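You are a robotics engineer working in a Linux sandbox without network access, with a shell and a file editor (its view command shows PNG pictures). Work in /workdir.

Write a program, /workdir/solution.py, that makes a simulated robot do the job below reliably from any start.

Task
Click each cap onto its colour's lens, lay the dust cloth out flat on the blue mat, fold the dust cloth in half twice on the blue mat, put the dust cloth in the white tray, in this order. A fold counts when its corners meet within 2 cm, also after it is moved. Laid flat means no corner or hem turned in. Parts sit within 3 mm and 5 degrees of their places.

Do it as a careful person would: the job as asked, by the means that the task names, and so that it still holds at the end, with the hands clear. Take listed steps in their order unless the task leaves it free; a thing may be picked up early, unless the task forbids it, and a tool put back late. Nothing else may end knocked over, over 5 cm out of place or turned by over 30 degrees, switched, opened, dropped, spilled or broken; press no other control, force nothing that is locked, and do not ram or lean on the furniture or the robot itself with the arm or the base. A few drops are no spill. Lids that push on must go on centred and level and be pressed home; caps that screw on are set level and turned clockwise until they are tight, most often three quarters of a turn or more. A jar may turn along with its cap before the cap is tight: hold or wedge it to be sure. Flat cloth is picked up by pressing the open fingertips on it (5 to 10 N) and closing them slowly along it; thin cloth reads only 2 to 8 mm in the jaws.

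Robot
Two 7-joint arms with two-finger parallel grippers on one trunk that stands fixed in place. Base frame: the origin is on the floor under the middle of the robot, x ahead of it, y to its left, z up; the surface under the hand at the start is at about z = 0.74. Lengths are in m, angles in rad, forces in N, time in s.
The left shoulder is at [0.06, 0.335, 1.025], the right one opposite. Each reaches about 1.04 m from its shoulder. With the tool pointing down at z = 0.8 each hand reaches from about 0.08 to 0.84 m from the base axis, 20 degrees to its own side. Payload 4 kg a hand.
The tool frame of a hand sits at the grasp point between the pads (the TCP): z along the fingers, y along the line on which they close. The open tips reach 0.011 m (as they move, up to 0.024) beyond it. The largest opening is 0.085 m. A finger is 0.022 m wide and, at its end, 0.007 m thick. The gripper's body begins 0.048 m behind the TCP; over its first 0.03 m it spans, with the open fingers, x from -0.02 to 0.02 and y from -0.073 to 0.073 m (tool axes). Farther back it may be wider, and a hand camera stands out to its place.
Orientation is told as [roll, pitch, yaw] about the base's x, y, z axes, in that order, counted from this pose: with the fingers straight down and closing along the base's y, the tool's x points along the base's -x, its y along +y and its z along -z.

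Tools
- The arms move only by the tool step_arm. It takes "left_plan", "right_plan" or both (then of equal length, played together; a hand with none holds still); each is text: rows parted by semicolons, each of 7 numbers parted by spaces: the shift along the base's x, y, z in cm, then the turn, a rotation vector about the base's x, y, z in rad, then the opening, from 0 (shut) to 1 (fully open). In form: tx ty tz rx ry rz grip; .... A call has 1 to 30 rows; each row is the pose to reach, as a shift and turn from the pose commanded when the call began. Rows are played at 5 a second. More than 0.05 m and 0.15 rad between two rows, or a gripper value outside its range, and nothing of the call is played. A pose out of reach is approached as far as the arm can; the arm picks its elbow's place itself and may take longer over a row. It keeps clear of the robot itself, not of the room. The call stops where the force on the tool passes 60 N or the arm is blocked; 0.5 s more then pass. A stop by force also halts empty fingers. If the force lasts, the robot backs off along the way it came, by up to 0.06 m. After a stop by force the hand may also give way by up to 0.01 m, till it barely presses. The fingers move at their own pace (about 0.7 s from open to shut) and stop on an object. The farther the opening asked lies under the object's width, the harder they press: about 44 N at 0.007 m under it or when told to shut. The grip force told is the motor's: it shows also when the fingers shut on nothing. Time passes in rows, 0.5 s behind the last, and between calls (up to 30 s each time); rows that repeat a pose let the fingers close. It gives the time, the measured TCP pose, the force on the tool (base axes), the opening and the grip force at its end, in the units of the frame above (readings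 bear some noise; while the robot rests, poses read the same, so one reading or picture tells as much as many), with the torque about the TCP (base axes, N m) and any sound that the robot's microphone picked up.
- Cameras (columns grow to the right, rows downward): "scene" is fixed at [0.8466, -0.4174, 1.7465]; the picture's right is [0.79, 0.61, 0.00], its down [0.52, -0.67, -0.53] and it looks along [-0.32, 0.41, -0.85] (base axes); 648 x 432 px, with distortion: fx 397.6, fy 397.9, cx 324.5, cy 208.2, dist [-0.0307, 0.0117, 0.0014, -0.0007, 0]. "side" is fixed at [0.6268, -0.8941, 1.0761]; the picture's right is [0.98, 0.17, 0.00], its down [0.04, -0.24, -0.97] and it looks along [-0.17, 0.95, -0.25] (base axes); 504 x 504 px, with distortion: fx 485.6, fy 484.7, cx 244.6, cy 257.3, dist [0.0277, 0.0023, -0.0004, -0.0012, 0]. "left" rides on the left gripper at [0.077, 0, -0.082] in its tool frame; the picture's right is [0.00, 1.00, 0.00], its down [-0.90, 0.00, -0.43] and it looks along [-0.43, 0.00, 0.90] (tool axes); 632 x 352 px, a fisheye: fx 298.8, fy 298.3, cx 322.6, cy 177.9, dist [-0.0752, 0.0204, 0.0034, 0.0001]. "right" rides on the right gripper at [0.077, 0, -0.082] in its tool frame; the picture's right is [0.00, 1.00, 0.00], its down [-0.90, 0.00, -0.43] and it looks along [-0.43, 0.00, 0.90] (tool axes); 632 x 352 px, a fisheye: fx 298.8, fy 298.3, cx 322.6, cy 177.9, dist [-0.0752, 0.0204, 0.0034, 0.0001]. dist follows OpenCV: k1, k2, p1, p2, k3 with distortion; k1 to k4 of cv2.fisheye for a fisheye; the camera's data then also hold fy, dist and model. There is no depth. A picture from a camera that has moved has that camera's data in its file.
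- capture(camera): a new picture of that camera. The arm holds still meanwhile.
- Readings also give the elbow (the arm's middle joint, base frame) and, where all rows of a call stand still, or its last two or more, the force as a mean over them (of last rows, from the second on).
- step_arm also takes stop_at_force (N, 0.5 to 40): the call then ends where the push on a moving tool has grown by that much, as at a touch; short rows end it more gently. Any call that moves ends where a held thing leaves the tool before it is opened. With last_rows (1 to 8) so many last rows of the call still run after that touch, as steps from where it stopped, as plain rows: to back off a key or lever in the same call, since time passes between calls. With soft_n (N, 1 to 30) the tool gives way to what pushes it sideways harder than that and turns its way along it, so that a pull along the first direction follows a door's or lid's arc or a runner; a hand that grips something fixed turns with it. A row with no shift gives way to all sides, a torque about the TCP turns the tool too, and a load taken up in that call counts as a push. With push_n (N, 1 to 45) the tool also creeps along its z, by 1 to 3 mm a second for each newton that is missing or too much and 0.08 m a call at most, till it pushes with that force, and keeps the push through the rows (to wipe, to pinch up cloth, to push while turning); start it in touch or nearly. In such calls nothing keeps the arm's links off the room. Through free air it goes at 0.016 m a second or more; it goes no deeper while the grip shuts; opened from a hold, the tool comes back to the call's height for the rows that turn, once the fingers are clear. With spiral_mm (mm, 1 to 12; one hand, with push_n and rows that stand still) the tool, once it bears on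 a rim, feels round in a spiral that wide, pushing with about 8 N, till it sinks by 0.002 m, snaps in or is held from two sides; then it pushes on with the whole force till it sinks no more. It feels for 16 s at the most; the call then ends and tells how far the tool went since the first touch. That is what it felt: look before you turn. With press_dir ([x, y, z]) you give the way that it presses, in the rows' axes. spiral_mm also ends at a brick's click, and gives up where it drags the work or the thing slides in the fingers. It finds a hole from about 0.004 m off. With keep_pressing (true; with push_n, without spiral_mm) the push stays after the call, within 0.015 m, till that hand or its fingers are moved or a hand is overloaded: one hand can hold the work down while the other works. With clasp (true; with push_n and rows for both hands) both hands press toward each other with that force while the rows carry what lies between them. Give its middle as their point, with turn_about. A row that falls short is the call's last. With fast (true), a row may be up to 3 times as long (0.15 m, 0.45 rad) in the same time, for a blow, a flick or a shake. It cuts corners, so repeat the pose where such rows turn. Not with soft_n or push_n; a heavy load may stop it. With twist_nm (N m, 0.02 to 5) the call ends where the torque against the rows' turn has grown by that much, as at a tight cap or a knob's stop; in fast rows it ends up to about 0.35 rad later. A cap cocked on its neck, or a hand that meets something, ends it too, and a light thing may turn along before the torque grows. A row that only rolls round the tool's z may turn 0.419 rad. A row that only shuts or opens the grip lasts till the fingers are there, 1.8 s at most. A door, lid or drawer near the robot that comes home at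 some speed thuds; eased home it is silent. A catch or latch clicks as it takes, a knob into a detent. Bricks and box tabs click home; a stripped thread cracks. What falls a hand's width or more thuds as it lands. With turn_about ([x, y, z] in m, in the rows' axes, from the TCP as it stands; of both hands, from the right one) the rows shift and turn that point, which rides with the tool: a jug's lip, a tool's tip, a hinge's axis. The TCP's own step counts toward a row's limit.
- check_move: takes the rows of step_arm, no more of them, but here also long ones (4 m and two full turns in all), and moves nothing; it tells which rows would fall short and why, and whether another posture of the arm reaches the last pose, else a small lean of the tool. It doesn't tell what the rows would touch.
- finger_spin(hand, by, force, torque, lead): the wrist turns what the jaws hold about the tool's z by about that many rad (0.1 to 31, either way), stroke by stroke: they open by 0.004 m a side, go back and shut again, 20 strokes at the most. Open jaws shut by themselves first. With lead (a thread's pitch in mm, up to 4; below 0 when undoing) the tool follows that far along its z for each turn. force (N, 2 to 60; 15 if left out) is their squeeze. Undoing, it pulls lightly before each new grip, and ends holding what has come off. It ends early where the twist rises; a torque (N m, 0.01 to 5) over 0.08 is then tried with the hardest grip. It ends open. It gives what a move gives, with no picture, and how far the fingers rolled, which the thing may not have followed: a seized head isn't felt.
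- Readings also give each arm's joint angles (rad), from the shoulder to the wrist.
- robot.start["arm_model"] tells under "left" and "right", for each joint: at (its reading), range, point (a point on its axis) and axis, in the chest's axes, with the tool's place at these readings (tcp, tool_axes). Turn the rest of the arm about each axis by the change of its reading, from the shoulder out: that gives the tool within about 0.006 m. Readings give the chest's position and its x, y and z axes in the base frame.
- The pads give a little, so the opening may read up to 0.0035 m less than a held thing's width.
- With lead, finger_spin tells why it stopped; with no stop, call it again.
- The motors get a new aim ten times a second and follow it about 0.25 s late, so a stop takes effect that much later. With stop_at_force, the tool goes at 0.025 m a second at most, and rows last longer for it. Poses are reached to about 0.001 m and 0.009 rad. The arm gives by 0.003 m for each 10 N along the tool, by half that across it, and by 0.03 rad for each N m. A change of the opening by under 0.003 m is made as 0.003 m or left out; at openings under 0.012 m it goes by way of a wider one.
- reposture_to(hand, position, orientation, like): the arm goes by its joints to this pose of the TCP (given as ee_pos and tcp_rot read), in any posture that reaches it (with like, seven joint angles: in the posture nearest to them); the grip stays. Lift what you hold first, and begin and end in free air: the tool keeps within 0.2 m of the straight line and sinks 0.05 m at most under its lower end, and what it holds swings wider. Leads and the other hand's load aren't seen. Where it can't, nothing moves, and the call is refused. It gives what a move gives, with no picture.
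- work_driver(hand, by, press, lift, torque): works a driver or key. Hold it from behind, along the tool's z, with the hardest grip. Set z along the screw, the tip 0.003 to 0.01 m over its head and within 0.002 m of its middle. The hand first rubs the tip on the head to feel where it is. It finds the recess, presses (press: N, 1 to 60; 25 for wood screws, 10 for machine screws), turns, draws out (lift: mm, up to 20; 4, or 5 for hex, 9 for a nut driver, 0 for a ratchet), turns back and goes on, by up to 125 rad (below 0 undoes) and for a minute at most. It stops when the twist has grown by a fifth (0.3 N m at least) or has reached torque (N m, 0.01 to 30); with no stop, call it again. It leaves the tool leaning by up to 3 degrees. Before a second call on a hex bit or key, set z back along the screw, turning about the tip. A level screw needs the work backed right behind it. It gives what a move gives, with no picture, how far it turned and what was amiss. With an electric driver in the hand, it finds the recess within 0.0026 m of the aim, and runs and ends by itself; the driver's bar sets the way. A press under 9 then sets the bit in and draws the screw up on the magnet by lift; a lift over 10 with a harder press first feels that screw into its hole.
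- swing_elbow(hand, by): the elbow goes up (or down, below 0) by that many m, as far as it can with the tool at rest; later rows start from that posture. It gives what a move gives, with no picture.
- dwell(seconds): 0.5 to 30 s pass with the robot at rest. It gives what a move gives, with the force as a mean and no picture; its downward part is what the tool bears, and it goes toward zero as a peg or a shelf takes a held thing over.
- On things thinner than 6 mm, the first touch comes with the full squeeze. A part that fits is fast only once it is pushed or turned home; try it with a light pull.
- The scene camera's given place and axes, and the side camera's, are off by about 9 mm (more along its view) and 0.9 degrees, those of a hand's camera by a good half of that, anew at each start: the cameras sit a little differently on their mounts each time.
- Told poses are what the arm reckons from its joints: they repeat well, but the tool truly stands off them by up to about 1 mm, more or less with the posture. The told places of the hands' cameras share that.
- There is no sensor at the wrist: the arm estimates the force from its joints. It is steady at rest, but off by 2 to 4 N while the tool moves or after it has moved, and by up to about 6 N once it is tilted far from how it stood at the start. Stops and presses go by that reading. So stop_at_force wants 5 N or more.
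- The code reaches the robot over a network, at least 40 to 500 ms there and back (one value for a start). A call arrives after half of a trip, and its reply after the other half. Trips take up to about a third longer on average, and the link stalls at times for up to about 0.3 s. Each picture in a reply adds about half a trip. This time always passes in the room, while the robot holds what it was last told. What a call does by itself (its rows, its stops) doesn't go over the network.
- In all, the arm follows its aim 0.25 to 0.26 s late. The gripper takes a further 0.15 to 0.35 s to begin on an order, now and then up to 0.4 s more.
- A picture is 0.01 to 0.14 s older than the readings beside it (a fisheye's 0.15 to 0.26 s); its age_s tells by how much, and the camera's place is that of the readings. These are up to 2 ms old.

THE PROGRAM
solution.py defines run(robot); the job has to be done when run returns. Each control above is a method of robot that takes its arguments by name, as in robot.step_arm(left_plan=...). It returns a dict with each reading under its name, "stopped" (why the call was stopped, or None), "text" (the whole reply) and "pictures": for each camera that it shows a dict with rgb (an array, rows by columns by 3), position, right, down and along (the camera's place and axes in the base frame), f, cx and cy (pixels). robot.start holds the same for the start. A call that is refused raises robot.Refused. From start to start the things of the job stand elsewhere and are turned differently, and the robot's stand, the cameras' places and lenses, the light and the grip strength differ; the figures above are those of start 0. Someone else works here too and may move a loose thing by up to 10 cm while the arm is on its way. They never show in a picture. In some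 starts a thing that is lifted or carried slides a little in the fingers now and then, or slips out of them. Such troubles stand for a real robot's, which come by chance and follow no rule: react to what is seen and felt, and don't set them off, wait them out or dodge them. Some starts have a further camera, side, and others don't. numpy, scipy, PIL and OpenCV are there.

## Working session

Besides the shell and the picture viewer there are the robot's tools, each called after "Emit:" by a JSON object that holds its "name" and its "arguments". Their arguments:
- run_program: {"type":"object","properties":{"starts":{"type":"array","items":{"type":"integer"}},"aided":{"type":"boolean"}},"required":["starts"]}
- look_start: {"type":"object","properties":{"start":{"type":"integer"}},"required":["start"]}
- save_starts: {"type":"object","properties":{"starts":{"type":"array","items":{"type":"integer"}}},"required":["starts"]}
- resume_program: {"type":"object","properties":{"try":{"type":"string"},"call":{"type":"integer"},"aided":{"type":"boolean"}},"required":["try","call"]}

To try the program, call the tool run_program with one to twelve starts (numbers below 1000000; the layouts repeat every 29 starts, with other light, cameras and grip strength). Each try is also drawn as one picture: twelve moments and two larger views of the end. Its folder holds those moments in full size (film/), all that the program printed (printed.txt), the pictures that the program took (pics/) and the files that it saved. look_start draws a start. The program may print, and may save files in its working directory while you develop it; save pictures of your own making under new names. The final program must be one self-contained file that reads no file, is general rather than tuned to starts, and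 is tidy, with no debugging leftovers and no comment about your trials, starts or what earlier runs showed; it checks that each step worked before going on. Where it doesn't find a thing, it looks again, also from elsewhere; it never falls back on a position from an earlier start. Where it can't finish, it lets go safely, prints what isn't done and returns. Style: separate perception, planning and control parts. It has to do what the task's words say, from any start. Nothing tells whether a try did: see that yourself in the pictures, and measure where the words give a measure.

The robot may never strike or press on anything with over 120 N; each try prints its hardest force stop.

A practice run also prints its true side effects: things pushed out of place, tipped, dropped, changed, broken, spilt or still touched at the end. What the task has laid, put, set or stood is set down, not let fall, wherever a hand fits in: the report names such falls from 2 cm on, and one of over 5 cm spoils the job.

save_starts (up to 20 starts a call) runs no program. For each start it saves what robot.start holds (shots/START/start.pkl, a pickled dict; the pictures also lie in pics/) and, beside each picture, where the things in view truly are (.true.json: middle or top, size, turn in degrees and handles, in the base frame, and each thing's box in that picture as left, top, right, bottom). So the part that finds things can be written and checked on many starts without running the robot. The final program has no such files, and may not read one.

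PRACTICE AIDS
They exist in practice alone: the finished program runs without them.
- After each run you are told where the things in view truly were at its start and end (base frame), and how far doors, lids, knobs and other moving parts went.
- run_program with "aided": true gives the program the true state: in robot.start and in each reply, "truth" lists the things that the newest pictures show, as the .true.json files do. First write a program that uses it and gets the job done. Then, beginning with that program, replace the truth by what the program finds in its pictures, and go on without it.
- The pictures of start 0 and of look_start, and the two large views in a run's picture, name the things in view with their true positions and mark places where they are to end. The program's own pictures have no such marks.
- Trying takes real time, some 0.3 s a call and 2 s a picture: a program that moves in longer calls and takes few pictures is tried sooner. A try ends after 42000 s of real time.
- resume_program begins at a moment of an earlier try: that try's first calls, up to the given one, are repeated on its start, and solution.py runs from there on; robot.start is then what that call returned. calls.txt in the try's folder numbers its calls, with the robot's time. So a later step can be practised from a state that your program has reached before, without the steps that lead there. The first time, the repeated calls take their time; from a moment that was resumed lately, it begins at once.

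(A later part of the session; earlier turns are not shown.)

```bash
cd /workdir; cat src/50_clothjob.py
```

```text
# ---------------------------------------------------------------------------
# Control: the cloth
# ---------------------------------------------------------------------------

PLEAT_WIDTHS = (0.00175, 0.0045)
STACK_WIDTHS = (0.0035, 0.008)
CLOTH_TRIES = 12


class ClothWork:
    """Both hands spread the cloth, fold it twice and put it in the tray."""

    def __init__(self, arms, site):
        self.arms, self.site, self.mat = arms, site, site.mat
        self.tray = self.folded = None
        self.folds = 0
        self.spreads = 0
        self.shakes = 0

    def finish(self):
        """Goes on from wherever a trouble has left the cloth; gives the steps that are left undone."""
        for _ in range(CLOTH_TRIES):
            try:
                if self.folds < 2:
                    self.fold_again(self.fold_once(*self.lay_flat()))
                self.stow()
                return []
            except Trouble as trouble:
                print(f"cloth: {trouble}")
                log("TROUBLE", trouble); log_cloth(self.arms, "then")  # DEV
                self.let_go()
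        return ["folding the cloth"] * (self.folds < 2) + ["putting the cloth in the tray"]

    def lift(self, hands, height):
        self.arms.follow([{hand: pose._replace(p=pose.p + height * UP) for hand in hands if (pose := self.arms.pose(hand))}])

    def rise(self):
        """Lifts the hands that are near the table."""
        low = [hand for hand in HANDS if self.arms.pose(hand).p[2] < TABLE_Z + 0.12]
        if low:
            self.lift(low, 0.07)

    def slip_off(self, hand):
        """Opens a hand and draws it back along its fingers."""
        pose = self.arms.pose(hand)
        pose = pose._replace(grip=max(pose.grip, 0.3))
        back = pose._replace(p=pose.p - 0.045 * pose.R[:, 2])
        self.arms.follow([{hand: pose}, {hand: back}, {hand: back._replace(p=point(back.p, max(back.p[2], TABLE_Z + 0.16)))}])

    def part_hands(self):
        poses = self.arms.poses()
        if hand_gap(*poses.values()) < 0.03:
            apart = unit(point(balls(poses["left"]).mean(0) - balls(poses["right"]).mean(0), 0))
            self.arms.follow([{hand: pose._replace(p=pose.p + 0.02 * (SIDE[hand] * apart + UP)) for hand, pose in poses.items()}])

    def let_go(self):
        """Sets down what the hands hold, and takes them clear, as far as each of these moves succeeds."""
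        with suppress(Trouble):
            self.part_hands()
        aloft = [hand for hand in HANDS if self.arms.holds(hand) and tips_of(self.arms.pose(hand))[2] > MAT_Z + 0.05][:1]
        others = sorted((hand for hand in HANDS if hand not in aloft), key=lambda hand: -SIDE[hand] * self.arms.pose(hand).p[1])
        for move, hands in ((self.slip_off, others), (self.step_aside, others), (self.trail, aloft)):
            for hand in hands:
                with suppress(Trouble):
                    move(hand)

    def step_aside(self, hand):
        """Comes back from among the tall things first, as a move by the joints may swing wide."""
        pose = self.arms.pose(hand)
        if pose.p[0] > self.mat.x - 0.1:
            self.arms.travel({hand: Pose(np.array([self.mat.x - 0.15, pose.p[1], TABLE_Z + 0.28]), tool(azimuth(-pose.R[:, 0])), 1)})
        self.arms.reposture(hand, aside_pose(hand, self.mat))

    def trail(self, hand):
        self.arms.follow(trailing_way(hand, self.arms.pose(hand), self.mat), step=0.035)
        self.slip_off(hand)
        self.folds = 0

    def carry(self, ways, step):
        """Moves the held cloth, and checks that the hands still have it."""
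        self.arms.follow(ways, step=step)
        if not all(self.arms.holds(hand) for hand in ways[0]):
            raise Trouble("it has left the fingers")

    def look_over(self):
        """Lifts both hands over the mat and takes their pictures."""
        self.rise()
        self.arms.travel({hand: overview_pose(hand, self.mat) for hand in HANDS})
        views = self.arms.look(*HANDS)
        log_cloth(self.arms, "overview")  # DEV
        return views

    def overview(self):
        """The cloth's outline; where it is not on the mat, or has been on its way to the tray, it is looked for there too."""
        views = self.look_over()
        if self.tray is None:
            with suppress(Trouble):
                return Outline(views, self.mat)
        return Outline(views + self.look_at_tray(), self.mat)

    def press_along(self, strokes, outline, radius):
        """Presses the fingertips on the cloth, if it still lies as it did, and keeps them pressed through some poses."""
        starts = {hand: poses[0] for hand, poses in strokes.items()}
        self.arms.travel({hand: pose._replace(p=pose.p + 0.046 * UP) for hand, pose in starts.items()})
        self.arms.follow([starts], stop_at_force=15)
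        if not all(outline.matches(view, tips_of(pose)[:2], radius) for view, pose in zip(self.arms.look(*starts), starts.values())):
            log(" match", DEBUG["match"])  # DEV
            raise Trouble("it has been moved")
        self.arms.play({hand: [pose._replace(p=pose.p + self.arms.pose(hand).p - poses[0].p) for pose in poses]
                        for hand, poses in strokes.items()}, push_n=9, press_dir=DOWNWARD)

    def pinch(self, nips, outline, radius):
        self.press_along({hand: [nip_pose(nip, 0.004)._replace(grip=share * nip.opening) for share in (1, 1, 0, 0)]
                          for hand, nip in nips.items()}, outline, radius)
        self.lift(nips, 0.025)
        log(" pinch", DEBUG["match"], [rel_near(self.arms, hand) for hand in nips])  # DEV

    def has_pleat(self, hand):
        return PLEAT_WIDTHS[0] < self.arms.width(hand) < PLEAT_WIDTHS[1]

    def unpinch(self, nips):
        """Sets the pleats down and opens the fingers along the cloth, which smooths them out."""
        self.arms.follow([{hand: nip_pose(nip, 0.003)._replace(grip=0) for hand, nip in nips.items()}])
        self.arms.play({hand: [self.arms.pose(hand)._replace(grip=share * nip.opening) for share in (0, 0, 1)]
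                        for hand, nip in nips.items()}, push_n=5, press_dir=DOWNWARD)
        self.lift(nips, 0.04)

    def take_corner(self, hand, corner):
        """Looks at a corner from close by and pinches it, anew after each miss; gives the corner as it was taken."""
        nip = corner_nip(hand, corner)[0]
        for attempt in range(5):
            self.arms.travel({hand: nip_pose(nip, 0.14)._replace(grip=1)})
            outline = Outline(self.arms.look(hand), self.mat)
            was = corner.xy  # DEV
            seen = outline.corner_near(corner.xy, 0.04)
            if seen and corner_nip(hand, seen._replace(way=corner.way)):
                corner = seen._replace(way=corner.way)
            elif abs(outline.depth(nip.xy) - 0.015) > 0.013:
                raise Trouble("a corner is not where it was")
            k = true_corners(self.arms, 0); log(" corner", hand, "%.2f" % corner.flaw, "moved", corner.xy - was, "err", k is not None and min(corner.xy - k[:, :2], key=np.linalg.norm))  # DEV
            nip = corner_nip(hand, corner)[0]
            self.pinch({hand: nip}, outline, 0.05)
            if self.has_pleat(hand) or attempt >= 2 and self.arms.holds(hand):
                return corner
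            self.unpinch({hand: nip})
        raise Trouble("the fingers got no hold of a corner")

    def spread(self, corners):
        self.spreads += 1
        if hand_gap(self.arms.pose("left"), nip_pose(corner_nip("right", corners["right"])[0], 0.14)) < 0.1:
            self.arms.travel({"left": aside_pose("left", self.mat)})
        corners["right"] = self.take_corner("right", corners["right"])
        self.arms.follow([{"right": SpreadPlan(corners, self.mat).making_room("right")}])
        corners["left"] = self.take_corner("left", corners["left"])
        plan = SpreadPlan(corners, self.mat)
        self.lift(HANDS, 0.05)
        self.arms.follow(plan.stretch(self.arms.poses()), stop_at_force=8)
        plan.note_span(self.arms.poses())
        log(" span", plan.half_span, [self.arms.force(hand) / 1000 for hand in HANDS])  # DEV
        self.carry(plan.hang(), 0.04)
        self.arms.follow(plan.lay(), step=0.025)
        log(" laid", [rel_near(self.arms, hand) for hand in HANDS])  # DEV
        self.arms.follow(plan.release(), step=0.012)

    def shake_out(self, outline):
        """Undoes folds and tangles, each time from another side, so that other corners show."""
        hand, nip = loose_end(outline, self.mat, -2.0 + 2.4 * self.shakes)
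        self.shakes += 1
        self.arms.travel({other: aside_pose(other, self.mat) for other in HANDS if other != hand})
        self.pinch({hand: nip}, outline, 0.05)
        if not self.arms.holds(hand):
            raise Trouble("the fingers closed on nothing")
        self.trail(hand)
        self.spreads = 0

    def slide(self, strokes):
        """Presses the shut fingertips on the cloth and slides it over the mat."""
        self.arms.travel({hand: nip_pose(start, 0.05) for hand, (start, _) in strokes.items()})
        self.arms.follow([{hand: nip_pose(start, 0.004) for hand, (start, _) in strokes.items()}])
        self.arms.play({hand: [between(nip_pose(start, 0.004), nip_pose(end, 0.004), share) for share in (0, 0, *np.linspace(0, 1, 11))]
                        for hand, (start, end) in strokes.items()}, push_n=6, press_dir=DOWNWARD)
        log(" slide", [(a.xy, b.xy - a.xy) for a, b in strokes.values()])  # DEV
        self.lift(strokes, 0.03)

    def lay_flat(self):
        """Works on the cloth till it lies flat; gives its outline and its corners."""
        smoothed = 0
        for _ in range(10):
            outline = self.overview()
            corners = outline.flat_corners()
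            log("flat?", corners is not None, DEBUG["flat"], "area %.3f" % (outline.area / CLOTH_SIZE.prod()))  # DEV
            if corners is not None and (smoothed or not self.spreads):
                self.folds = self.spreads = 0
                return outline, corners
            smoothed = smoothed + 1 if outline.area > 0.9 * CLOTH_SIZE.prod() and smoothed < 2 else 0
            if smoothed:
                self.slide(drawing_strokes(outline, self.mat))
            elif self.folds == 0 and self.spreads < 4 and (corners := short_edge(outline, self.mat)):
                log("spread", DEBUG["pairs"][:3], [k.xy for k in corners.values()])  # DEV
                self.spread(corners)
            else:
                self.shake_out(outline)
        raise Trouble("it does not lie flat")

    def pinch_middles(self, nips, outline):
        """Pinches the middles of edges, and checks that as much cloth lies on either side of each hand."""
        self.pinch(nips, outline, 0.2)
        for view, hand in zip(self.arms.look(*nips), nips):
            off = off_middle(view, self.mat, tips_of(self.arms.pose(hand))[:2], nips[hand].yaw)
            log(" off", hand, off, DEBUG["ends"])  # DEV
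            if not self.has_pleat(hand) or off > 0.006:
                self.unpinch(nips)
                raise Trouble("the fingers missed the middle of an edge")

    def fold_once(self, outline, corners):
        """Leaves the left hand on the crease; gives the rectangle of the halved cloth."""
        plan = FirstFoldPlan(corners, self.mat, self.site.table_edge)
        self.pinch_middles(plan.nips, outline)
        self.folds = 1
        self.carry(plan.hang(), 0.03)
        self.carry(plan.lay(), 0.025)
        self.arms.follow(plan.release(), step=0.03)
        self.lift(["right"], 0.08)
        self.arms.travel({"right": looking_pose(plan.goal.middle - 0.03 * plan.goal.axes[1], FOLD_YAW + np.pi, 0.26)})
        return self.halved(plan.goal)

    def halved(self, goal):
        outline, beyond = Outline(self.arms.look("right"), self.mat), self.site.table_edge + 0.005
        half = outline.sheet(HALF_SIZE, goal, beyond)
        log_cloth(self.arms, "half"); log("half", np.array(half), outline.fits(half, HALF_SIZE, HALF_PLAY, beyond), DEBUG["fits"])  # DEV
        if not outline.fits(half, HALF_SIZE, HALF_PLAY, beyond):
            raise Trouble("the first fold is askew")
        return half

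    def scoop_up(self, plan):
        first, *others = plan.approach()
        self.arms.travel(first)
        self.arms.follow(others)
        self.arms.follow(plan.scoop.close(), step=0.006)
        log(" scoop overhang", plan.scoop.overhang, rel_near(self.arms, plan.scoop.hand))  # DEV

    def fold_again(self, half):
        plan = SecondFoldPlan(half, self.mat, self.site.table_edge)
        self.arms.reposture("right", plan.above_corners(), WRIST_BENT_BACK)
        self.arms.follow(plan.approach())
        self.arms.follow(plan.scoop.close(), step=0.006)
        log(" scoop overhang", plan.scoop.overhang, rel_near(self.arms, plan.scoop.hand))  # DEV
        if not self.has_pleat("right"):
            raise Trouble("the fingers did not get both corners")
        plan.note_holds({hand: tips_of(self.arms.pose(hand))[:2] for hand in HANDS})
        self.carry(plan.hang(), 0.03)
        self.carry(plan.lay(), 0.02)
        for ahead in (0.09, 0.04):
            self.carry(plan.back(ahead), 0.02)
            seen = {hand: lower_corner(view, self.mat, plan.lower[hand], plan.end.axes * [[-SIDE[hand]], [-1]])
                    for hand, view in zip(HANDS, self.arms.look(*HANDS))}
            log_stack(self.arms, "seen " + _fmt([xy if xy is None else xy - plan.lower[hand] for hand, xy in seen.items()]), plan.end)  # DEV
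            plan.note_corners(seen)
        DEBUG["end"] = plan.end  # DEV
        self.arms.follow(plan.land(), step=0.015)
        for hand in ("right", "left"):
            self.arms.follow(plan.release(hand), step=0.03)
        self.folds, self.folded = 2, plan.goal
        self.lift(HANDS, 0.08)

    def quartered(self, outline):
        """The rectangle of the twice folded cloth, turned about as it was last."""
        guess = Rectangle.around(outline.border)
        self.folded = outline.sheet(QUARTER_SIZE, guess._replace(yaw=self.folded.yaw + wrap(guess.yaw - self.folded.yaw, np.pi / 2)))
        log("folded", np.array(self.folded), "area %.3f" % (4 * outline.area / np.prod(CLOTH_SIZE)), outline.fits(self.folded, QUARTER_SIZE, QUARTER_PLAY), DEBUG["fits"])  # DEV
        if not outline.fits(self.folded, QUARTER_SIZE, QUARTER_PLAY):
            self.folds = 1
            raise Trouble("the second fold is askew")
        return self.folded

    def note_tray(self, hand, view):
        """Keeps the tray's place if a view confirms enough of its outline; tells whether it does."""
        tray, confirmed = find_tray(view, self.site.mats[hand])
        log("tray", hand, tray and np.array(tray), confirmed, truth(self.arms.reading).get("white tray", {}).get("top"))  # DEV
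        if confirmed > 0.65:
            self.tray = tray
        return confirmed > 0.65

    def look_at_tray(self):
        """The left hand's view of the tray; the right one looks too where that is not enough to tell its place."""
        views = []
        for hand, other in (HANDS, HANDS[::-1]):
            self.arms.travel({other: aside_pose(other, self.mat)})
            self.arms.travel({hand: tray_poses(self.mat)[hand]})
            views += self.arms.look(hand)
            if self.note_tray(hand, views[-1]):
                break
        if self.tray is None:
            raise Trouble("the tray is not in sight")
        self.arms.travel({"right": aside_pose("right", self.mat)})
        return views[:1]

    def shift(self, stroke, outline):
        self.press_along(stroke, outline, 0.15)
        self.lift(stroke, 0.06)

    def lay_in_tray(self, folded, outline):
        plan = StowPlan(folded, self.site.table_edge)
        gaps(self.arms, "before", folded.yaw)  # DEV
        self.shift(plan.to_edge(), outline)
        self.folded = plan.goal
        gaps(self.arms, "drawn", STOW_YAW); log_stack(self.arms, "at", Rectangle(*plan.goal.corners[3], STOW_YAW, 0, 0)); k = true_corners(self.arms, 0); log("  z", k is not None and k[:, 2] - TABLE_Z)  # DEV
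        self.scoop_up(plan)
        gaps(self.arms, "scooped", STOW_YAW)  # DEV
        if not STACK_WIDTHS[0] < self.arms.width("left") < STACK_WIDTHS[1]:
            raise Trouble("the fingers did not get all four corners")
        self.carry(plan.hang() + plan.carry(self.tray), 0.035)
        self.note_tray("left", self.arms.look("left")[0])
        self.carry(plan.lay(self.tray), 0.025)
        self.arms.follow(plan.release(self.tray))
        self.rise()

    def stow(self):
        """Goes on till the cloth is seen folded and all inside the tray."""
        views = self.look_over()
        log_stack(self.arms, "released", DEBUG["end"])  # DEV
        views += self.look_at_tray()
        for _ in range(4):
            outline = Outline(views, self.mat)
            folded = self.quartered(outline)
            gaps(self.arms, "stow", self.tray.yaw); log("in tray", self.tray.outside(outline.border).max())  # DEV
            if self.tray.outside(outline.border).max() < -0.003:
                return
            if self.tray.outside(folded.middle) < 0:
                self.shift(shifting(folded, self.tray, folded.axes @ (self.tray.middle - folded.middle) / 2), outline)
            else:
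                self.lay_in_tray(folded, outline)
            views = self.look_at_tray()
        raise Trouble("it is not all inside the tray")
```

```bash
cd /workdir; cat src/24_clothplan.py
```

```text
# ---------------------------------------------------------------------------
# Planning: where to take hold of the cloth
# ---------------------------------------------------------------------------

CORNER_INSET = np.array([0.02, 0.013])
CORNER_OPENING = 0.45
MOST_DOUBT = 4.5
# A pinch on the lying cloth: the fingers close at xy, along the edge there.
Nip = namedtuple("Nip", "xy yaw tilt opening")


def overview_pose(hand, mat):
    return Pose(np.array([mat.x - 0.06, mat.y + SIDE[hand] * 0.16, TABLE_Z + 0.33]), tool(SIDE[hand] * np.pi / 2, -0.25), 1)


def aside_pose(hand, mat):
    return Pose(np.array([mat.x - 0.2, SIDE[hand] * 0.45, TABLE_Z + 0.28]), tool(SIDE[hand] * np.pi / 2), 1)


def looking_pose(xy, yaw, height):
    """The pose whose camera looks down on a place, clear of the fingers."""
    return Pose(point(xy + 0.054 * heading(yaw), TABLE_Z + height), tool(yaw, -0.25), 1)


def tray_poses(mat):
    """For each hand, a pose from which its camera sees the table to the left of the mat."""
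    beside = mat.middle + [-0.03, mat.width / 2 + 0.14]
    return {"left": looking_pose(beside, np.pi / 2, 0.3),
            "right": tips_at("right", beside - [0.06, 0.28], 0.27, tool(np.pi / 2, 0.15), 1)}


def nip_at(hand, xy, yaw, opening):
    """The pinch in reach, both fingertips level, that tilts and turns least from a yaw; None where there is none."""
    options = [(turned, tilt) for turned in (0, -0.17, 0.17, -0.35, 0.35) for tilt in np.arange(-0.75, 0.31, 0.025)]
    for turned, tilt in sorted(options, key=lambda option: 0.35 * abs(option[0]) + abs(option[1])):
        nip = Nip(xy, yaw + turned, tilt, opening)
        if wrist_distance(hand, *nip_pose(nip, 0.04)[:2]) <= WRIST_REACH + 0.005:
            return nip
    return None


def nip_pose(nip, height):
    """The pose with the fingers' lowest edges at a height over the pinch."""
    R = tool(nip.yaw, nip.tilt)
    past = FINGER_HALF_WIDTH * np.clip(nip.tilt / 0.3, -1, 1) * np.cos(nip.tilt) * heading(nip.yaw)
    edge = FINGER_HALF_WIDTH * abs(np.sin(nip.tilt))
    return Pose(point(nip.xy + past, MAT_Z + height + edge) - TIP_AHEAD * R[:, 2], R, nip.opening)


def workable(mat, xy):
    """Whether a hand can come down on a place, clear of the table's edge, the lenses and what stands behind the mat."""
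    ahead, left = xy - mat.middle
    return -mat.length / 2 < ahead < mat.length / 2 - 0.045 and left + mat.width / 2 > (0.06 if ahead > 0.04 else -0.02)


def corner_edges(hand, corner):
    """The azimuths of the edge that trails from a held corner, and of the one that leads to the other hand."""
    return (corner.ahead, corner.behind)[::SIDE[hand] * corner.way]


def corner_nip(hand, corner):
    """The pinch at a corner, and the turn that brings its trailing edge in line with the way on to the mat."""
    trailing = corner_edges(hand, corner)[0]
    xy = corner.xy + CORNER_INSET @ [heading(trailing), heading(trailing + SIDE[hand] * corner.way * np.pi / 2)]
    swing = wrap((np.pi if corner.way > 0 else 0) - trailing)

    def room(nip):
        first = winding(hand, nip_pose(nip, 0))
        last = winding(hand, Pose(np.array([0.6, SIDE[hand] * 0.13, 0.85]), tool(nip.yaw + swing), 0))
        return min(abs(wrap(first)), abs(wrap(last)), 0.5) - max(nip.tilt, 0) - 9 * (abs(last - first + swing) > np.pi) - 0.01 * first

    nips = [nip for way in (1, -1) if (nip := nip_at(hand, xy, trailing + way * np.pi / 2, CORNER_OPENING))]
    if not nips:
        return None
    nip = max(nips, key=room)
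    return nip._replace(tilt=min(nip.tilt, -0.3)) if hand == "left" else nip, swing


def can_hold(pair, mat):
    """Whether both hands reach their corners, the left one while the right one has its own."""
    if not all(corner_nip(hand, pair[hand]) for hand in HANDS):
        return False
    plan = SpreadPlan(pair, mat)
    return all(hand_gap(nip_pose(plan.nips["left"], height), plan.making_room("right")) > 0.004 for height in (0, 0.05, 0.14))


def short_edge(outline, mat):
    """The two corners, by hand, that most likely end one short edge of the cloth and can be held uncrossed, or None.

    Near ones are preferred, as an edge that has trailed over the table's edge lies clean.
    """
    corners = [corner for corner in outline.corners() if workable(mat, corner.xy)]
    pairs = []
    for left, right, way in product(corners, corners, (1, -1)):
        pair = {"left": left._replace(way=way), "right": right._replace(way=way)}
        span, across = np.linalg.norm(left.xy - right.xy), azimuth(left.xy - right.xy)
        twist = sum(abs(wrap(corner_edges(hand, pair[hand])[1] - across - np.pi * (hand == "left"))) for hand in HANDS)
        crossed = max(0, abs(wrap(across - np.pi / 2)) - 1.6)
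        stunted = max(0, 0.25 - span) * max(0, 0.6 - twist)
        doubt = left.flaw + right.flaw + twist + 5 * crossed + 40 * stunted + 0.3 * (way < 0) + left.xy[0] + right.xy[0]
        if 0.11 < span < CLOTH_SIZE[1] + 0.015 and doubt < MOST_DOUBT and can_hold(pair, mat):
            pairs.append((doubt, len(pairs), pair))
    DEBUG["pairs"] = ["%.2f%s" % (p[0], "f" * (p[2]["left"].way < 0)) for p in sorted(pairs)]  # DEV
    return min(pairs)[2] if pairs else None


# ---------------------------------------------------------------------------
# Planning: ways for the held cloth
# ---------------------------------------------------------------------------

SPAN_SLACK = 0.003
# The held edge's stops (ahead of the mat's front, height, lean) on its way from the robot (1) or toward it (-1).
SPREAD_STOPS = {
    1: [(0.03, 0.36, -0.2), (-0.045, 0.36, -0.25), (-0.045, 0.3, -0.3), (0.025, 0.28, -0.15),
        (0.265, 0.06, 0.25), (0.425, 0.035, 0.3), (0.415, 0.007, 0.3)],
    -1: [(0.2, 0.4, 0.2), (0.4, 0.42, 0.7), (0.41, 0.37, 0.7), (0.36, 0.31, 0.6),
         (0.17, 0.06, 0.1), (0.03, 0.035, -0.25), (0.045, 0.007, -0.25)]}


class SpreadPlan:
    """Hangs the cloth by two corners and draws it on to the mat: over the table's edge, or from the far side."""

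    def __init__(self, corners, mat):
        self.nips, self.swings = ({hand: corner_nip(hand, corners[hand])[k] for hand in HANDS} for k in (0, 1))
        self.origin = np.array([mat.x - mat.length / 2, np.clip(0, mat.y - 0.04, mat.y + 0.04)])
        self.across = azimuth(corners["left"].xy - corners["right"].xy)
        self.half_span = CLOTH_SIZE[1] / 2 - CORNER_INSET[1] - SPAN_SLACK
        self.way = corners["left"].way
        self.stops = SPREAD_STOPS[self.way]

    def making_room(self, hand):
        """Where the hand that has its corner waits, leaning away from the other corner."""
        nip = self.nips[hand]
        toward = self.across + (np.pi if hand == "left" else 0)
        return tips_at(hand, nip.xy, 0.03, leaned(tool(nip.yaw), toward, 0.45))

    def stretch(self, poses):
        """The hands drawn apart as they are, till a whole edge would be straight between them."""
        way = point(tips_of(poses["left"]) - tips_of(poses["right"]), 0)
        more = (self.half_span + SPAN_SLACK) * unit(way) - way / 2
        return [{hand: pose._replace(p=pose.p + SIDE[hand] * more) for hand, pose in poses.items()}]

    def note_span(self, poses):
        self.half_span = np.linalg.norm((tips_of(poses["left"]) - tips_of(poses["right"]))[:2]) / 2 - SPAN_SLACK

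    def both(self, ahead, height, lean, grip=0.0, share=1.0, slack=0.0):
        across = heading(np.pi / 2 + (1 - share) * wrap(self.across - np.pi / 2))
        return {hand: tips_at(hand, self.origin + [ahead, 0] + SIDE[hand] * (self.half_span - slack) * across, height,
                              leaned(tool(self.nips[hand].yaw + share * self.swings[hand]), 0, lean), grip)
                for hand in HANDS}

    def hang(self):
        return [self.both(0.13, 0.18, 0, share=0.6, slack=0.005), *(self.both(*stop) for stop in self.stops[:2])]

    def lay(self):
        """Ends with a small step back, so that the leading hem does not roll under."""
        return [self.both(*stop) for stop in self.stops[2:]]

    def release(self):
        """Leaves onward, so that a hem which stands up between the fingers falls outward."""
        ahead, _, lean = self.stops[-1]
        return [self.both(ahead + self.way * onward, height, lean, 0.3) for onward, height in ((0.025, 0.018), (0.03, 0.05))]


def loose_end(outline, mat, toward):
    """A hand, and its pinch on the part of the cloth that juts out farthest toward an azimuth."""
    inner = outline.chart.xy[outline.depths > min(0.02, 0.7 * outline.depths.max())]
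    for xy in inner[np.argsort(-inner @ heading(toward))][::50]:
        hand = "left" if xy[1] > mat.y else "right"
        if workable(mat, xy - 0.02) and workable(mat, xy) and (nip := nip_at(hand, xy, SIDE[hand] * np.pi / 2, CORNER_OPENING)):
            return hand, nip
    raise Trouble("no part of the cloth is in reach")


def trailing_way(hand, pose, mat):
    """Lets the cloth hang out from one hand, and trails it down across the mat."""
    R = tool(azimuth(-pose.R[:, 0]))
    stops = [(0.7 * (tips_of(pose)[:2] - mat.middle), 0.4), ([-0.17, -0.15 * SIDE[hand]], 0.46), ([0.1, 0.15 * SIDE[hand]], 0.015)]
    return [{hand: tips_at(hand, mat.middle + xy, height, R)} for xy, height in stops]


def stroke(hand, start, end):
    """The shut fingertips' places at the two ends of a slide."""
    nip = nip_at(hand, max(start, end, key=lambda xy: np.linalg.norm(xy - SHOULDER[hand][:2])), np.pi, 0)
    if nip is None:
        raise Trouble("a corner is out of reach")
    return [nip._replace(xy=xy, tilt=min(nip.tilt, -0.3)) for xy in (start, end)]


def drawing_strokes(outline, mat):
    """Strokes that draw the cloth by two corners to the mat's free end: it gets taut, and what is turned under rolls out."""
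    sheet = outline.sheet(CLOTH_SIZE)
    end = 1 if sheet.x < mat.x else -1
    goal = np.array([mat.x + end * (mat.length / 2 - 0.012), np.clip(sheet.y, mat.y - 0.07, mat.y + 0.07)])
    strokes = {}
    for hand in HANDS:
        outward = np.array([end, SIDE[hand]])
        corner, inset = outline.border[np.argmax(outline.border @ (outward @ sheet.axes))], 0.013 * outward @ sheet.axes
        strokes[hand] = stroke(hand, corner - inset, goal + [0, SIDE[hand] * (CLOTH_SIZE[1] / 2 + 0.004)] - inset)
    return strokes


EDGE_INSET = 0.02
EDGE_OPENING = 0.5
FOLD_YAW = np.radians(20)
OVERHANG = 0.033


class FirstFoldPlan:
    """Lifts the cloth by the middles of its long edges, so that it hangs in halves, and lays it down aslant.

    The two left corners end up just over the table's edge, where a finger can get under both.
    """

    def __init__(self, corners, mat, table_edge):
        near_right, far_right, far_left, near_left = corners
        self.nips = {}
        for hand, near, far in (("left", near_left, far_left), ("right", near_right, far_right)):
            yaw = azimuth(far - near) + SIDE[hand] * np.pi / 2
            self.nips[hand] = nip_at(hand, (near + far) / 2 - EDGE_INSET * heading(yaw), yaw, EDGE_OPENING)
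        self.half_span = np.linalg.norm(self.nips["left"].xy - self.nips["right"].xy) / 2 - 0.001
        overhanging = np.array([table_edge - OVERHANG, min(0.15, mat.y + 0.17)])
        self.goal = Rectangle(*(overhanging + HALF_SIZE * [0.5, -0.5] @ Rectangle(0, 0, FOLD_YAW, 0, 0).axes), FOLD_YAW, *HALF_SIZE)

    def both(self, ahead, height, lean, grip=0.0):
        crease = self.goal.length / 2 - 0.0235 + ahead
        return {hand: tips_at(hand, self.goal.middle + np.array([crease, SIDE[hand] * self.half_span]) @ self.goal.axes, height,
                              leaned(tool(FOLD_YAW + SIDE[hand] * np.pi / 2), FOLD_YAW, -lean), grip) for hand in HANDS}

    def hang(self):
        return [self.both(0, 0.2, 0.1), self.both(-0.27, 0.2, 0.25), self.both(-0.26, 0.14, 0.25)]

    def lay(self):
        return [self.both(-0.056, 0.04, 0.3), self.both(0, 0.01, 0.45)]

    def release(self):
        return [{"right": self.both(0.025, 0.05, 0.45, 0.3)["right"]}]


SCOOP_INSET = 0.016
SCOOP_LEAN = 1.35
SCOOP_OPENING = 0.72
SCOOP_LOSS = 0.016


class Scoop:
    """Takes the layers that hang over the table's edge at a place of their hem: one finger comes up from below."""

    def __init__(self, hand, hem, yaw, table_edge, lean=SCOOP_LEAN):
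        self.hand, self.yaw, self.lean, self.along = hand, yaw, lean, heading(yaw)
        self.overhang = (table_edge - 0.01 - hem[0]) / self.along[0]
        self.spot = hem + self.overhang * self.along

    def axes(self, lean, roll=0.0):
        return turn(self.yaw * UP) @ leaned(tool(np.pi / 2 - roll), 0, lean)

    def lower_finger_at(self, back, z, R=None, grip=SCOOP_OPENING):
        R = self.axes(SCOOP_LEAN) if R is None else R
        upward = R[:, 1] * np.sign(R[2, 1])
        tip = point(self.spot - back * self.along, z)
        return {self.hand: Pose(tip + upward * grip * FULL_OPENING / 2 - tip_ahead(grip) * R[:, 2], R, grip)}

    def approach(self):
        return [self.lower_finger_at(back, TABLE_Z + height) for back, height in ((0.04, 0.02), (0.035, -0.04), (0, -0.04))]

    def close(self):
        return [self.lower_finger_at(0.002, TABLE_Z - 0.005),
                *(self.lower_finger_at(0.003, TABLE_Z + 0.008, self.axes(self.lean), grip) for grip in (0.4, 0.25, 0.1, 0, 0, 0))]


# The upper end's way back over the lower half: how far ahead, height, roll and lean.
RETURN_ARC = np.array([[0.01, 0.037, 0.15, 0.8], [0.04, 0.068, 0.5, 0.9], [0.09, 0.102, 1.0, 1.0]])


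class SecondFoldPlan:
    """Hangs the half in front of the table by its crease and two corners, draws its lower end on to the mat, and brings the upper one back."""

    def __init__(self, half, mat, table_edge):
        self.scoop = Scoop("right", half.corners[3] - SCOOP_INSET * half.axes[1], half.yaw, table_edge)
        near_edge = np.array([table_edge + 0.053, np.clip(0, mat.y - 0.04, mat.y + 0.04)])
        self.lower = {hand: near_edge + [0, SIDE[hand] * HALF_SIZE[0] / 2] for hand in HANDS}
        self.holds = self.start = None

    def above_corners(self):
        return tips_at("right", self.scoop.spot + [0, -0.05], 0.2, self.scoop.axes(0.9), SCOOP_OPENING)

    def approach(self):
        return [self.scoop.lower_finger_at(0.03, TABLE_Z + 0.08, self.scoop.axes(1.1)), *self.scoop.approach()]

    def note_holds(self, places):
        """Where the hands hold the upper end: along it from its corners, and in from it."""
        way, inserted = places["left"] - places["right"], self.scoop.overhang - SCOOP_LOSS
        self.holds = {"right": np.array([inserted, -0.007]), "left": np.array([inserted + np.linalg.norm(way) - 0.003, -0.013])}
        yaw = azimuth(way)
        self.start = Rectangle(*(places["right"] - self.holds["right"] @ Rectangle(0, 0, yaw, 0, 0).axes), yaw, 0, 0)

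    def note_corners(self, seen):
        """Moves the lower end to where its corners are seen."""
        moved = {hand: xy - self.lower[hand] for hand, xy in seen.items() if xy is not None}
        self.lower = {hand: xy + moved.get(hand, sum(moved.values())) for hand, xy in self.lower.items()}

    @property
    def end(self):
        """The lower end, from its corners toward its crease."""
        return Rectangle(*self.lower["right"], azimuth(self.lower["left"] - self.lower["right"]), 0, 0)

    @property
    def goal(self):
        return Rectangle(*(self.end.middle + QUARTER_SIZE / [2, -2] @ self.end.axes), self.end.yaw, *QUARTER_SIZE)

    def both(self, ahead, height, roll, lean, share=1.0, grip=0.0):
        """The upper end some way ahead of the lower one, or a share of the way there from where it lay."""
        end = Rectangle(*np.average([self.start, self.end], 0, [1 - share, share]))
        poses = {}
        for hand in HANDS:
            part = 0.35 + 0.65 * share if hand == "left" else 1
            R = leaned(tool(end.yaw + np.pi / 2 + SIDE[hand] * part * roll), end.yaw, -SIDE[hand] * part * lean)
            tips = point(end.middle + self.holds[hand] @ end.axes + [ahead, 0], MAT_Z + height)
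            poses[hand] = Pose(tips - TIP_AHEAD * R[:, 2], R, grip)
        return poses

    def hang(self):
        return [self.both(0.01, 0.045, 0.3, 1.3, 0), self.both(0.06, 0.125, 0.8, 0.92, 0.15), self.both(0.045, 0.225, 1.2, 0.85, 0.55),
                self.both(-0.02, 0.313, 1.57, 1.1, 0.9), self.both(-0.11, 0.313, 1.57, 1.1), self.both(-0.11, 0.253, 1.57, 1.1)]

    def lay(self):
        return [self.both(-0.01, 0.248, 1.6, 1.1), self.both(0.08, 0.213, 1.7, 1.1), self.both(0.14, 0.153, 1.7, 1.1),
                self.both(0.14, 0.12, 1.5, 1.1)]

    def back(self, ahead):
        """On an arc round the cloth's middle, so that the lower half is not dragged."""
        return [self.both(ahead, *(np.interp(ahead, RETURN_ARC[:, 0], values) for values in RETURN_ARC.T[1:]))]

    def land(self):
        return [*self.back(0.01), self.both(0, 0.017, 0, 0.75)]

    def release(self, hand):
        pose = self.both(0, 0.067, 0, 0.75, grip=0.25)[hand]
        return [{hand: pose._replace(p=pose.p + point(SIDE[hand] * 0.015 * self.end.axes[0], 0))}]


SHIFT_OPENING = 0.7
STOW_YAW = -0.15
HOLD_INSET = 0.033
HOLD_LEAN = 0.85


def shifting(folded, goal, spot):
    """Both open fingertips of the left hand press on the layers at a spot, so that these turn and slide as one."""
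    places = (Rectangle(*np.average([folded, goal], 0, [1 - share, share])) for share in (0, 0, *np.linspace(0, 1, 26), 1))
    return {"left": [tips_at("left", place.middle + spot @ place.axes, 0.002, tool(place.yaw + np.pi), SHIFT_OPENING)
                     for place in places]}


class StowPlan:
    """The left hand slides the folded cloth over the table's edge, takes all four layers by their corners, and lays it in the tray."""

    def __init__(self, folded, table_edge):
        self.folded = folded
        hem = np.array([table_edge - OVERHANG, np.clip(folded.y + 0.02, -0.15, 0.1)])
        middle = hem + (QUARTER_SIZE / [2, -2] + [0, HOLD_INSET]) @ Rectangle(0, 0, STOW_YAW, 0, 0).axes
        self.goal = Rectangle(*middle, STOW_YAW, *QUARTER_SIZE)
        self.scoop = Scoop("left", hem, STOW_YAW, table_edge, HOLD_LEAN)

    def to_edge(self):
        return shifting(self.folded, self.goal, np.array([-0.041, 0.025]))

    def approach(self):
        return [self.scoop.lower_finger_at(0.03, TABLE_Z + 0.1, self.scoop.axes(0.8)), *self.scoop.approach()]

    def hang(self):
        return [{"left": tips_at("left", self.scoop.spot + ahead * self.scoop.along, height, self.scoop.axes(lean))}
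                for ahead, height, lean in ((0.01, 0.06, HOLD_LEAN), (0.06, 0.16, 0.7), (0.13, 0.27, 0.6))]

    @staticmethod
    def at(tray, ahead, height, grip=0.0):
        aside = np.interp(ahead, [-0.08, 0.085], [0.036, 0.008])
        return {"left": tips_at("left", tray.middle + [ahead, aside] @ tray.axes, height,
                                leaned(tool(tray.yaw + np.pi / 2), tray.yaw, 0.6), grip, TRAY_FLOOR_Z)}

    def carry(self, tray):
        return [self.at(tray, 0, 0.27)]

    def lay(self, tray):
        return [self.at(tray, *stop) for stop in ((0.085, 0.25), (0.085, 0.18), (0.02, 0.12), (-0.055, 0.05), (-0.078, 0.014))]

    def release(self, tray):
        return [self.at(tray, -0.09, 0.065, 0.25)]
```

```bash
cd /workdir; cat src/00_head.py src/10_see.py src/16_cloth.py
```

```text
"""Caps the lenses, spreads the dust cloth, folds it twice and puts it in the tray."""
import re
from collections import namedtuple
from contextlib import suppress
from itertools import product

import cv2
import numpy as np
from scipy import ndimage
from scipy.spatial.transform import Rotation

HANDS = ("left", "right")
SIDE = {"left": 1, "right": -1}
UP = np.array([0.0, 0.0, 1.0])
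TABLE_Z = 0.74
MAT_Z = 0.742

DEBUG = {}  # DEV
Pose = namedtuple("Pose", "p R grip")


class Trouble(Exception):
    """A step did not go as planned."""


def unit(v):
    v = np.asarray(v, float)
    return v / np.linalg.norm(v)


def heading(angle):
    return np.array([np.cos(angle), np.sin(angle)])


def azimuth(v):
    return float(np.arctan2(v[1], v[0]))


def wrap(angle, period=2 * np.pi):
    return (angle + period / 2) % period - period / 2


def point(xy, z):
    return np.array([xy[0], xy[1], z], float)


def turn(vector):
    return Rotation.from_rotvec(vector).as_matrix()


def turn_between(first, second):
    return Rotation.from_matrix(second @ first.T).as_rotvec()


def fit(errors, guess, spread, tolerances):
    """Least squares that ignores outliers; each value is expected within its spread of the guess."""
    guess, spread = np.array(guess, float), np.array(spread, float)
    values = guess.copy()
    for tolerance in tolerances:
        error = errors(values)
        slopes = np.column_stack([(errors(values + step) - error) * 100 for step in np.diag(spread) / 100])
        weighted = slopes.T * (0.1 * tolerance ** 2 / (tolerance ** 2 + error ** 2) ** 2)
        values -= spread * np.linalg.solve(weighted @ slopes + np.eye(len(values)),
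                                           weighted @ error + (values - guess) / spread)
    return values


def narrowing(first, last, steps=12):
    return [*np.geomspace(first, last, steps), last, last]


# ---------------------------------------------------------------------------
# Perception: cameras
# ---------------------------------------------------------------------------

# Hue range in degrees, least saturation, least brightness, and the RGB weights that bring it out.
PAINTS = {
    "purple": (250, 310, 0.16, 0.2, (0, -1, 1)),
    "red": (340, 372, 0.25, 0.25, (1, -1.3, 0.3)),
    "yellow": (43, 72, 0.36, 0.4, (0, 1, -1)),
    "green": (100, 170, 0.18, 0.15, (-1, 1, 0)),
    "blue": (205, 235, 0.44, 0.3, (-1, 0, 1)),
    "mat": (178, 245, 0.14, 0.15, (-1, 0, 1)),
    "table": (26, 100, 0.03, 0.42, (1, 0, -1)),
    "cloth": (-10, 48, 0.46, 0.2, (1, -0.2, -0.8)),
    "warm": (-25, 62, 0.18, 0.2, (1, -0.2, -0.8)),
}
CAP_COLOURS = ("purple", "red", "yellow", "green", "blue")


class View:
    """A picture, brightened by a gain, and its fisheye camera, whose told place is corrected by a mount (shift and turn)."""

    def __init__(self, picture, mount, gain):
        self.rgb = picture["rgb"]  # DEV
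        self.smooth = cv2.GaussianBlur(np.minimum(np.float32(picture["rgb"]) * (gain / 255), 1), (0, 0), 0.6)
        self.hsv = cv2.cvtColor(self.smooth, cv2.COLOR_RGB2HSV)
        self.mount = mount
        self.told_place = np.array(picture["position"], float)
        self.told_axes = Rotation.from_matrix(np.array([picture[k] for k in ("right", "down", "along")]).T).as_matrix()
        self.focal = np.array([picture["f"], picture["fy"]])
        self.middle = np.array([picture["cx"], picture["cy"]])
        self.matrix = np.array([[self.focal[0], 0, self.middle[0]], [0, self.focal[1], self.middle[1]], [0, 0, 1]])
        self.dist = np.array(picture["dist"], float)
        value = self.hsv[..., 2]
        self.brightness = value / np.percentile(np.append(value[self.paint("table")], 0.6), 60)

    def frame(self, mount=None):
        mount = self.mount if mount is None else mount
        return self.told_place + self.told_axes @ mount[:3], self.told_axes @ turn(mount[3:])

    def bearings(self, pixels):
        """Unit rays through pixels, in the camera's own axes."""
        if not len(pixels):
            return np.zeros((0, 3))
        flat = cv2.fisheye.undistortPoints(np.asarray(pixels, float).reshape(-1, 1, 2), self.matrix, self.dist).reshape(-1, 2)
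        rays = np.column_stack([flat, np.ones(len(flat))])
        return rays / np.linalg.norm(rays, axis=1, keepdims=True)

    def on_level(self, bearings, z, mount=None):
        """Where rays meet the level z."""
        place, axes = self.frame(mount)
        rays = bearings @ axes.T
        return place[:2] + rays[:, :2] * ((z - place[2]) / np.minimum(rays[:, 2:], -0.02))

    def project(self, points):
        place, axes = self.frame()
        x, y, z = np.moveaxis((np.asarray(points, float) - place) @ axes, -1, 0)
        radius = np.maximum(np.hypot(x, y), 1e-9)
        angle = np.minimum(np.arctan2(radius, z), 1.5)
        scale = angle * np.polyval([*self.dist[::-1], 1], angle ** 2) / radius
        return np.stack([x * scale, y * scale], -1) * self.focal + self.middle

    def paint(self, name):
        """The pixels of a named colour. Glaring white counts as table, which a bright camera shows so."""
        low, high, saturation, brightness, _ = PAINTS[name]
        hue = (self.hsv[..., 0] - low) % 360
        painted = (hue <= high - low) & (self.hsv[..., 1] >= saturation) & (self.hsv[..., 2] >= brightness)
        return painted | (self.smooth.min(2) > 0.93) if name == "table" else painted

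    def edges(self, name):
        """The edges of a named colour, to a fraction of a pixel."""
        return edges(self.smooth @ np.float32(PAINTS[name][4]))


def gain_for(picture):
    """The factor that brings a dim camera's pictures of the workplace up to the usual brightness."""
    return max(1.0, 220 / float(np.percentile(picture["rgb"].max(2), 90)))


def edges(level, contrast=0.08):
    """Where an image passes the middle between its highs and lows nearby."""
    window = np.ones((7, 7), np.uint8)
    high, low = cv2.dilate(level, window), cv2.erode(level, window)
    level = level - (high + low) / 2
    found = []
    for step in ((0, 1), (1, 0)):
        ahead = np.roll(level, np.negative(step), (0, 1))
        crossing = (level * ahead < 0) & (high - low > contrast) & (np.abs(level - ahead) > 0.1 * (high - low))
        rows, columns = np.nonzero(crossing[:-1, :-1])
        share = level[rows, columns] / (level[rows, columns] - ahead[rows, columns])
        found.append(np.column_stack([columns + share * step[1], rows + share * step[0]]))
    return np.vstack(found)



# ---------------------------------------------------------------------------
# Perception: the cloth
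# ---------------------------------------------------------------------------

CLOTH_SIZE = np.array([0.398, 0.298])
HALF_SIZE = CLOTH_SIZE / [2, 1]
QUARTER_SIZE = CLOTH_SIZE / 2
HALF_PLAY = 0.006
QUARTER_PLAY = 0.02
# A corner of an outline: the azimuths of its edges, counter-clockwise ahead and behind, how far from square it is,
# and whether it is to lead the cloth away from the robot (1) or toward it (-1).
Corner = namedtuple("Corner", "xy ahead behind flaw way", defaults=[1])


def cloth_and_bare(view, mat):
    """The pixels that show the cloth, and those that show what it lies on. On the mat, all that is warm is cloth."""
    rows, columns = view.hsv.shape[:2]
    coarse = view.on_level(view.bearings(np.mgrid[2:columns:4, 2:rows:4].T), MAT_Z)
    on_mat = cv2.resize(mat.outside(coarse).reshape(-1, (columns + 1) // 4), (columns, rows)) < -0.006
    blue = view.paint("mat")
    lit = view.hsv[..., 2] > 0.7 * np.median(np.append(view.hsv[..., 2][blue & on_mat], 0.4))
    white = (view.hsv[..., 1] < 0.15) & (view.brightness > 0.8)
    table = (view.paint("table") | white) & (view.hsv[..., 1] < 0.33) & ~on_mat
    return view.paint("cloth") | view.paint("warm") & on_mat & lit, (blue | table) & lit


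def cloth_rim(view, mat):
    """The exact points where a view shows the cloth ending on what it lies on."""
    cloth, bare = cloth_and_bare(view, mat)
    pixels = view.edges("cloth")
    pixels = pixels[within(grown(cloth, 3) & grown(bare, 4), pixels)]
    return view.on_level(view.bearings(pixels), MAT_Z + 0.002)


def off_middle(view, mat, xy, outward):
    """How far a place near an edge of the cloth is from that edge's middle; 0 where its ends do not show."""
    rim = cloth_rim(view, mat)
    out, along = Rectangle(0, 0, outward, 0, 0).axes @ (rim[mat.outside(rim) < -0.015] - xy).T
    ends = [along[(np.abs(out + 0.012) < 0.016) & (way * along > 0.08)] for way in (1, -1)]
    DEBUG["ends"] = [np.median(end) for end in ends if len(end)]  # DEV
    return abs(np.mean([np.median(end) for end in ends])) if min(map(len, ends)) > 5 else 0


def lower_corner(view, mat, near, axes):
    """Where an edge of the lying cloth ends, also in shadow, or None. The axes point inward: across the edge, and along it."""
    red, _, blue = np.moveaxis(view.smooth, -1, 0)
    warmth = (red - blue) / (red + blue + 0.05)
    mat_warmth, mat_red = (np.median(np.append(level[view.paint("mat")], 0)) for level in (warmth, red))
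    cloth, bare = (warmth > mat_warmth + 0.3) & (red > 0.7 * mat_red), warmth < mat_warmth + 0.08
    pixels = edges(warmth, 0.2)
    pixels = pixels[within(grown(cloth, 3) & grown(grown(bare, -1), 4), pixels)]
    rim = view.on_level(view.bearings(pixels), MAT_Z + 0.003)
    rim = (rim[mat.outside(rim) < -0.005] - near) @ axes.T
    x, y = rim[np.all(np.abs(rim - [0, 0.02]) < [0.035, 0.065], axis=1)].T
    if len(x) < 50:
        return None
    inward, slope = fit(lambda values: x - values[0] - values[1] * y, [0, 0], [0.02, 0.2], narrowing(0.02, 0.001))
    along = y[np.abs(x - inward - slope * y) < 0.005]
    if len(along) < 40:
        return None
    end = along.min() + 0.002
    return near + [inward + slope * end, end] @ axes


class Outline:
    """The cloth's outline from above, as some views agree on it."""

    def __init__(self, views, mat):
        self.mat = mat
        self.chart = chart = Chart(mat.middle - [0.36, 0.42], mat.middle + [0.26, 0.62], 0.002)
        drawn = np.max([chart.draw(view, np.dstack(cloth_and_bare(view, mat)), MAT_Z) for view in views], 0)
        found = patches(grown(grown((drawn[..., 0] > 0.3) & (drawn[..., 1] < 0.8), -1), 1), 1500)
        if not found:
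            raise Trouble("the cloth is not in sight")
        self.mask = ndimage.binary_fill_holes(grown(grown(found[0], 2), -2))
        self.area = self.mask.sum() * chart.cell ** 2
        self.depths = chart.cell * np.where(self.mask, ndimage.distance_transform_edt(self.mask) - 0.5,
                                            0.5 - ndimage.distance_transform_edt(~self.mask))
        cells = max(cv2.findContours(np.uint8(self.mask), cv2.RETR_EXTERNAL, cv2.CHAIN_APPROX_NONE)[0], key=len)
        self.border = evenly(chart.place(cells[:, 0, ::-1]), chart.cell)
        rim = np.vstack([cloth_rim(view, mat) for view in views])
        self.rim = rim[np.abs(self.depth(rim)) < 0.005]

    def depth(self, xy):
        """How far points lie inside the outline; below 0 outside."""
        charted = np.clip(xy, self.chart.xy[1, 1], self.chart.xy[-2, -2])
        return self.chart.read(self.depths, charted) - np.linalg.norm(xy - charted, axis=-1)

    def corners(self):
        """The outline's points that may be corners of the cloth, in counter-clockwise order."""
        ahead, behind = (np.roll(self.border, shift, 0) - self.border for shift in (-10, 10))
        angles = (np.arctan2(*behind.T[::-1]) - np.arctan2(*ahead.T[::-1])) % (2 * np.pi)
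        sharpest = (angles == ndimage.minimum_filter1d(angles, 17, mode="wrap")) & (angles < 2.25)
        found = []
        for index in np.nonzero(sharpest)[0]:
            sides = [line_through(self.border[(index + way * np.arange(3, 15)) % len(angles)]) for way in (1, -1)]
            (first, ahead, bent), (second, behind, more_bent) = sides
            share = np.linalg.lstsq(np.array([ahead, -behind]).T, second - first, rcond=None)[0][0]
            xy = first + share * ahead
            if np.linalg.norm(xy - self.border[index]) > 0.008:
                xy = self.border[index]
            skew = abs(wrap(azimuth(behind) - azimuth(ahead) - np.pi / 2))
            found.append(Corner(xy, azimuth(ahead), azimuth(behind), skew + 200 * (bent + more_bent)))
        return found

    def sheet(self, size, guess=None, beyond=0.0):
        """The rectangle of about this size that fits the part of the outline beyond some x."""
        guess = guess or Rectangle.around(self.border)
        rim = self.rim[self.rim[:, 0] > beyond]
        return Rectangle(*fit(lambda values: Rectangle(*values).outside(rim), [*guess[:3], *size],
                              [0.02, 0.02, 0.1, 0.01, 0.01], narrowing(0.02, 0.002)))

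    def corner_near(self, xy, radius, flaw=9.0):
        """The squarest corner near a place, or None."""
        near = [corner for corner in self.corners() if np.linalg.norm(corner.xy - xy) < radius and corner.flaw < flaw]
        return min(near, key=lambda corner: corner.flaw, default=None)

    def least_spans(self, corners):
        """The least length and the least width between facing points of the edges that join four corners."""
        count = len(self.border)
        ends = [np.linalg.norm(self.border - xy, axis=1).argmin() for xy in corners]
        sides = [self.border[np.int32(first + np.linspace(0.04, 0.96, 24) * ((last - first) % count)) % count]
                 for first, last in zip(ends, np.roll(ends, -1))]
        return np.array([np.linalg.norm(sides[k] - sides[k + 2][::-1], axis=1).min() for k in (1, 0)])

    def flat_corners(self):
        """The cloth's corners if it lies flat on the mat, lengthwise, with nothing turned in; else None."""
        corners = [self.corner_near(xy, 0.025, 0.55) for xy in self.sheet(CLOTH_SIZE).corners]
        DEBUG["flat"] = ["%.2f" % k.flaw if k else "-" for k in corners]  # DEV
        if None in corners:
            return None
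        corners = np.array([corner.xy for corner in corners])
        DEBUG["flat"] += [self.least_spans(corners), self.mat.outside(corners).max()]  # DEV
        flat = np.all(self.least_spans(corners) > CLOTH_SIZE - [0.008, 0.012]) and self.mat.outside(corners).max() < 0.002
        return corners if flat else None

    def fits(self, sheet, size, play, beyond=0.0):
        """Whether, within some play, a sheet fitted to the outline has the size that it should and nothing juts out from it."""
        off = sheet.outside(self.rim[self.rim[:, 0] > beyond])
        DEBUG["fits"] = (np.array(sheet[3:]) - size, np.percentile(off, [2, 10, 50, 90, 98]), len(off))  # DEV
        return len(off) > 50 and np.all(np.abs(sheet[3:] - size) < play) and np.percentile(off, 96) < play

    def matches(self, view, xy, radius):
        """Whether a later view, also one from close by, shows the cloth round a place as it was."""
        cloth, bare = (mask[::4, ::4].ravel() for mask in cloth_and_bare(view, self.mat))
        rays = view.bearings(np.argwhere(np.ones(view.hsv[::4, ::4, 0].shape))[:, ::-1] * 4)
        depths = [self.depth(view.on_level(rays, MAT_Z + height)) for height in (0, 0.01, 0.02, 0.03)]
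        near = np.linalg.norm(view.on_level(rays, MAT_Z) - xy, axis=1) < radius
        wrong = cloth & (np.max(depths, 0) < -0.007) | bare & (depths[0] > 0.007)
        DEBUG["match"] = "%.3f" % ((wrong & near).sum() / ((cloth | bare) & near).sum())  # DEV
        return (wrong & near).sum() < 0.03 * ((cloth | bare) & near).sum()


def evenly(loop, spacing):
    """A closed line smoothed, turned counter-clockwise and evenly spaced."""
    loop = ndimage.gaussian_filter1d(loop, 1, axis=0, mode="wrap")
    if cv2.contourArea(np.float32(loop), oriented=True) < 0:
        loop = loop[::-1]
    loop = np.vstack([loop, loop[:1]])
    way = np.append(0, np.cumsum(np.linalg.norm(np.diff(loop, axis=0), axis=1)))
    return np.column_stack([np.interp(np.arange(0, way[-1], spacing), way, values) for values in loop.T])


def line_through(points):
    """The middle of some points, their direction from the first to the last, and their scatter across it."""
    middle = points.mean(0)
    _, spreads, (way, _) = np.linalg.svd(points - middle)
    return middle, way * np.sign(way @ (points[-1] - points[0])), spreads[1] / np.sqrt(len(points))
```

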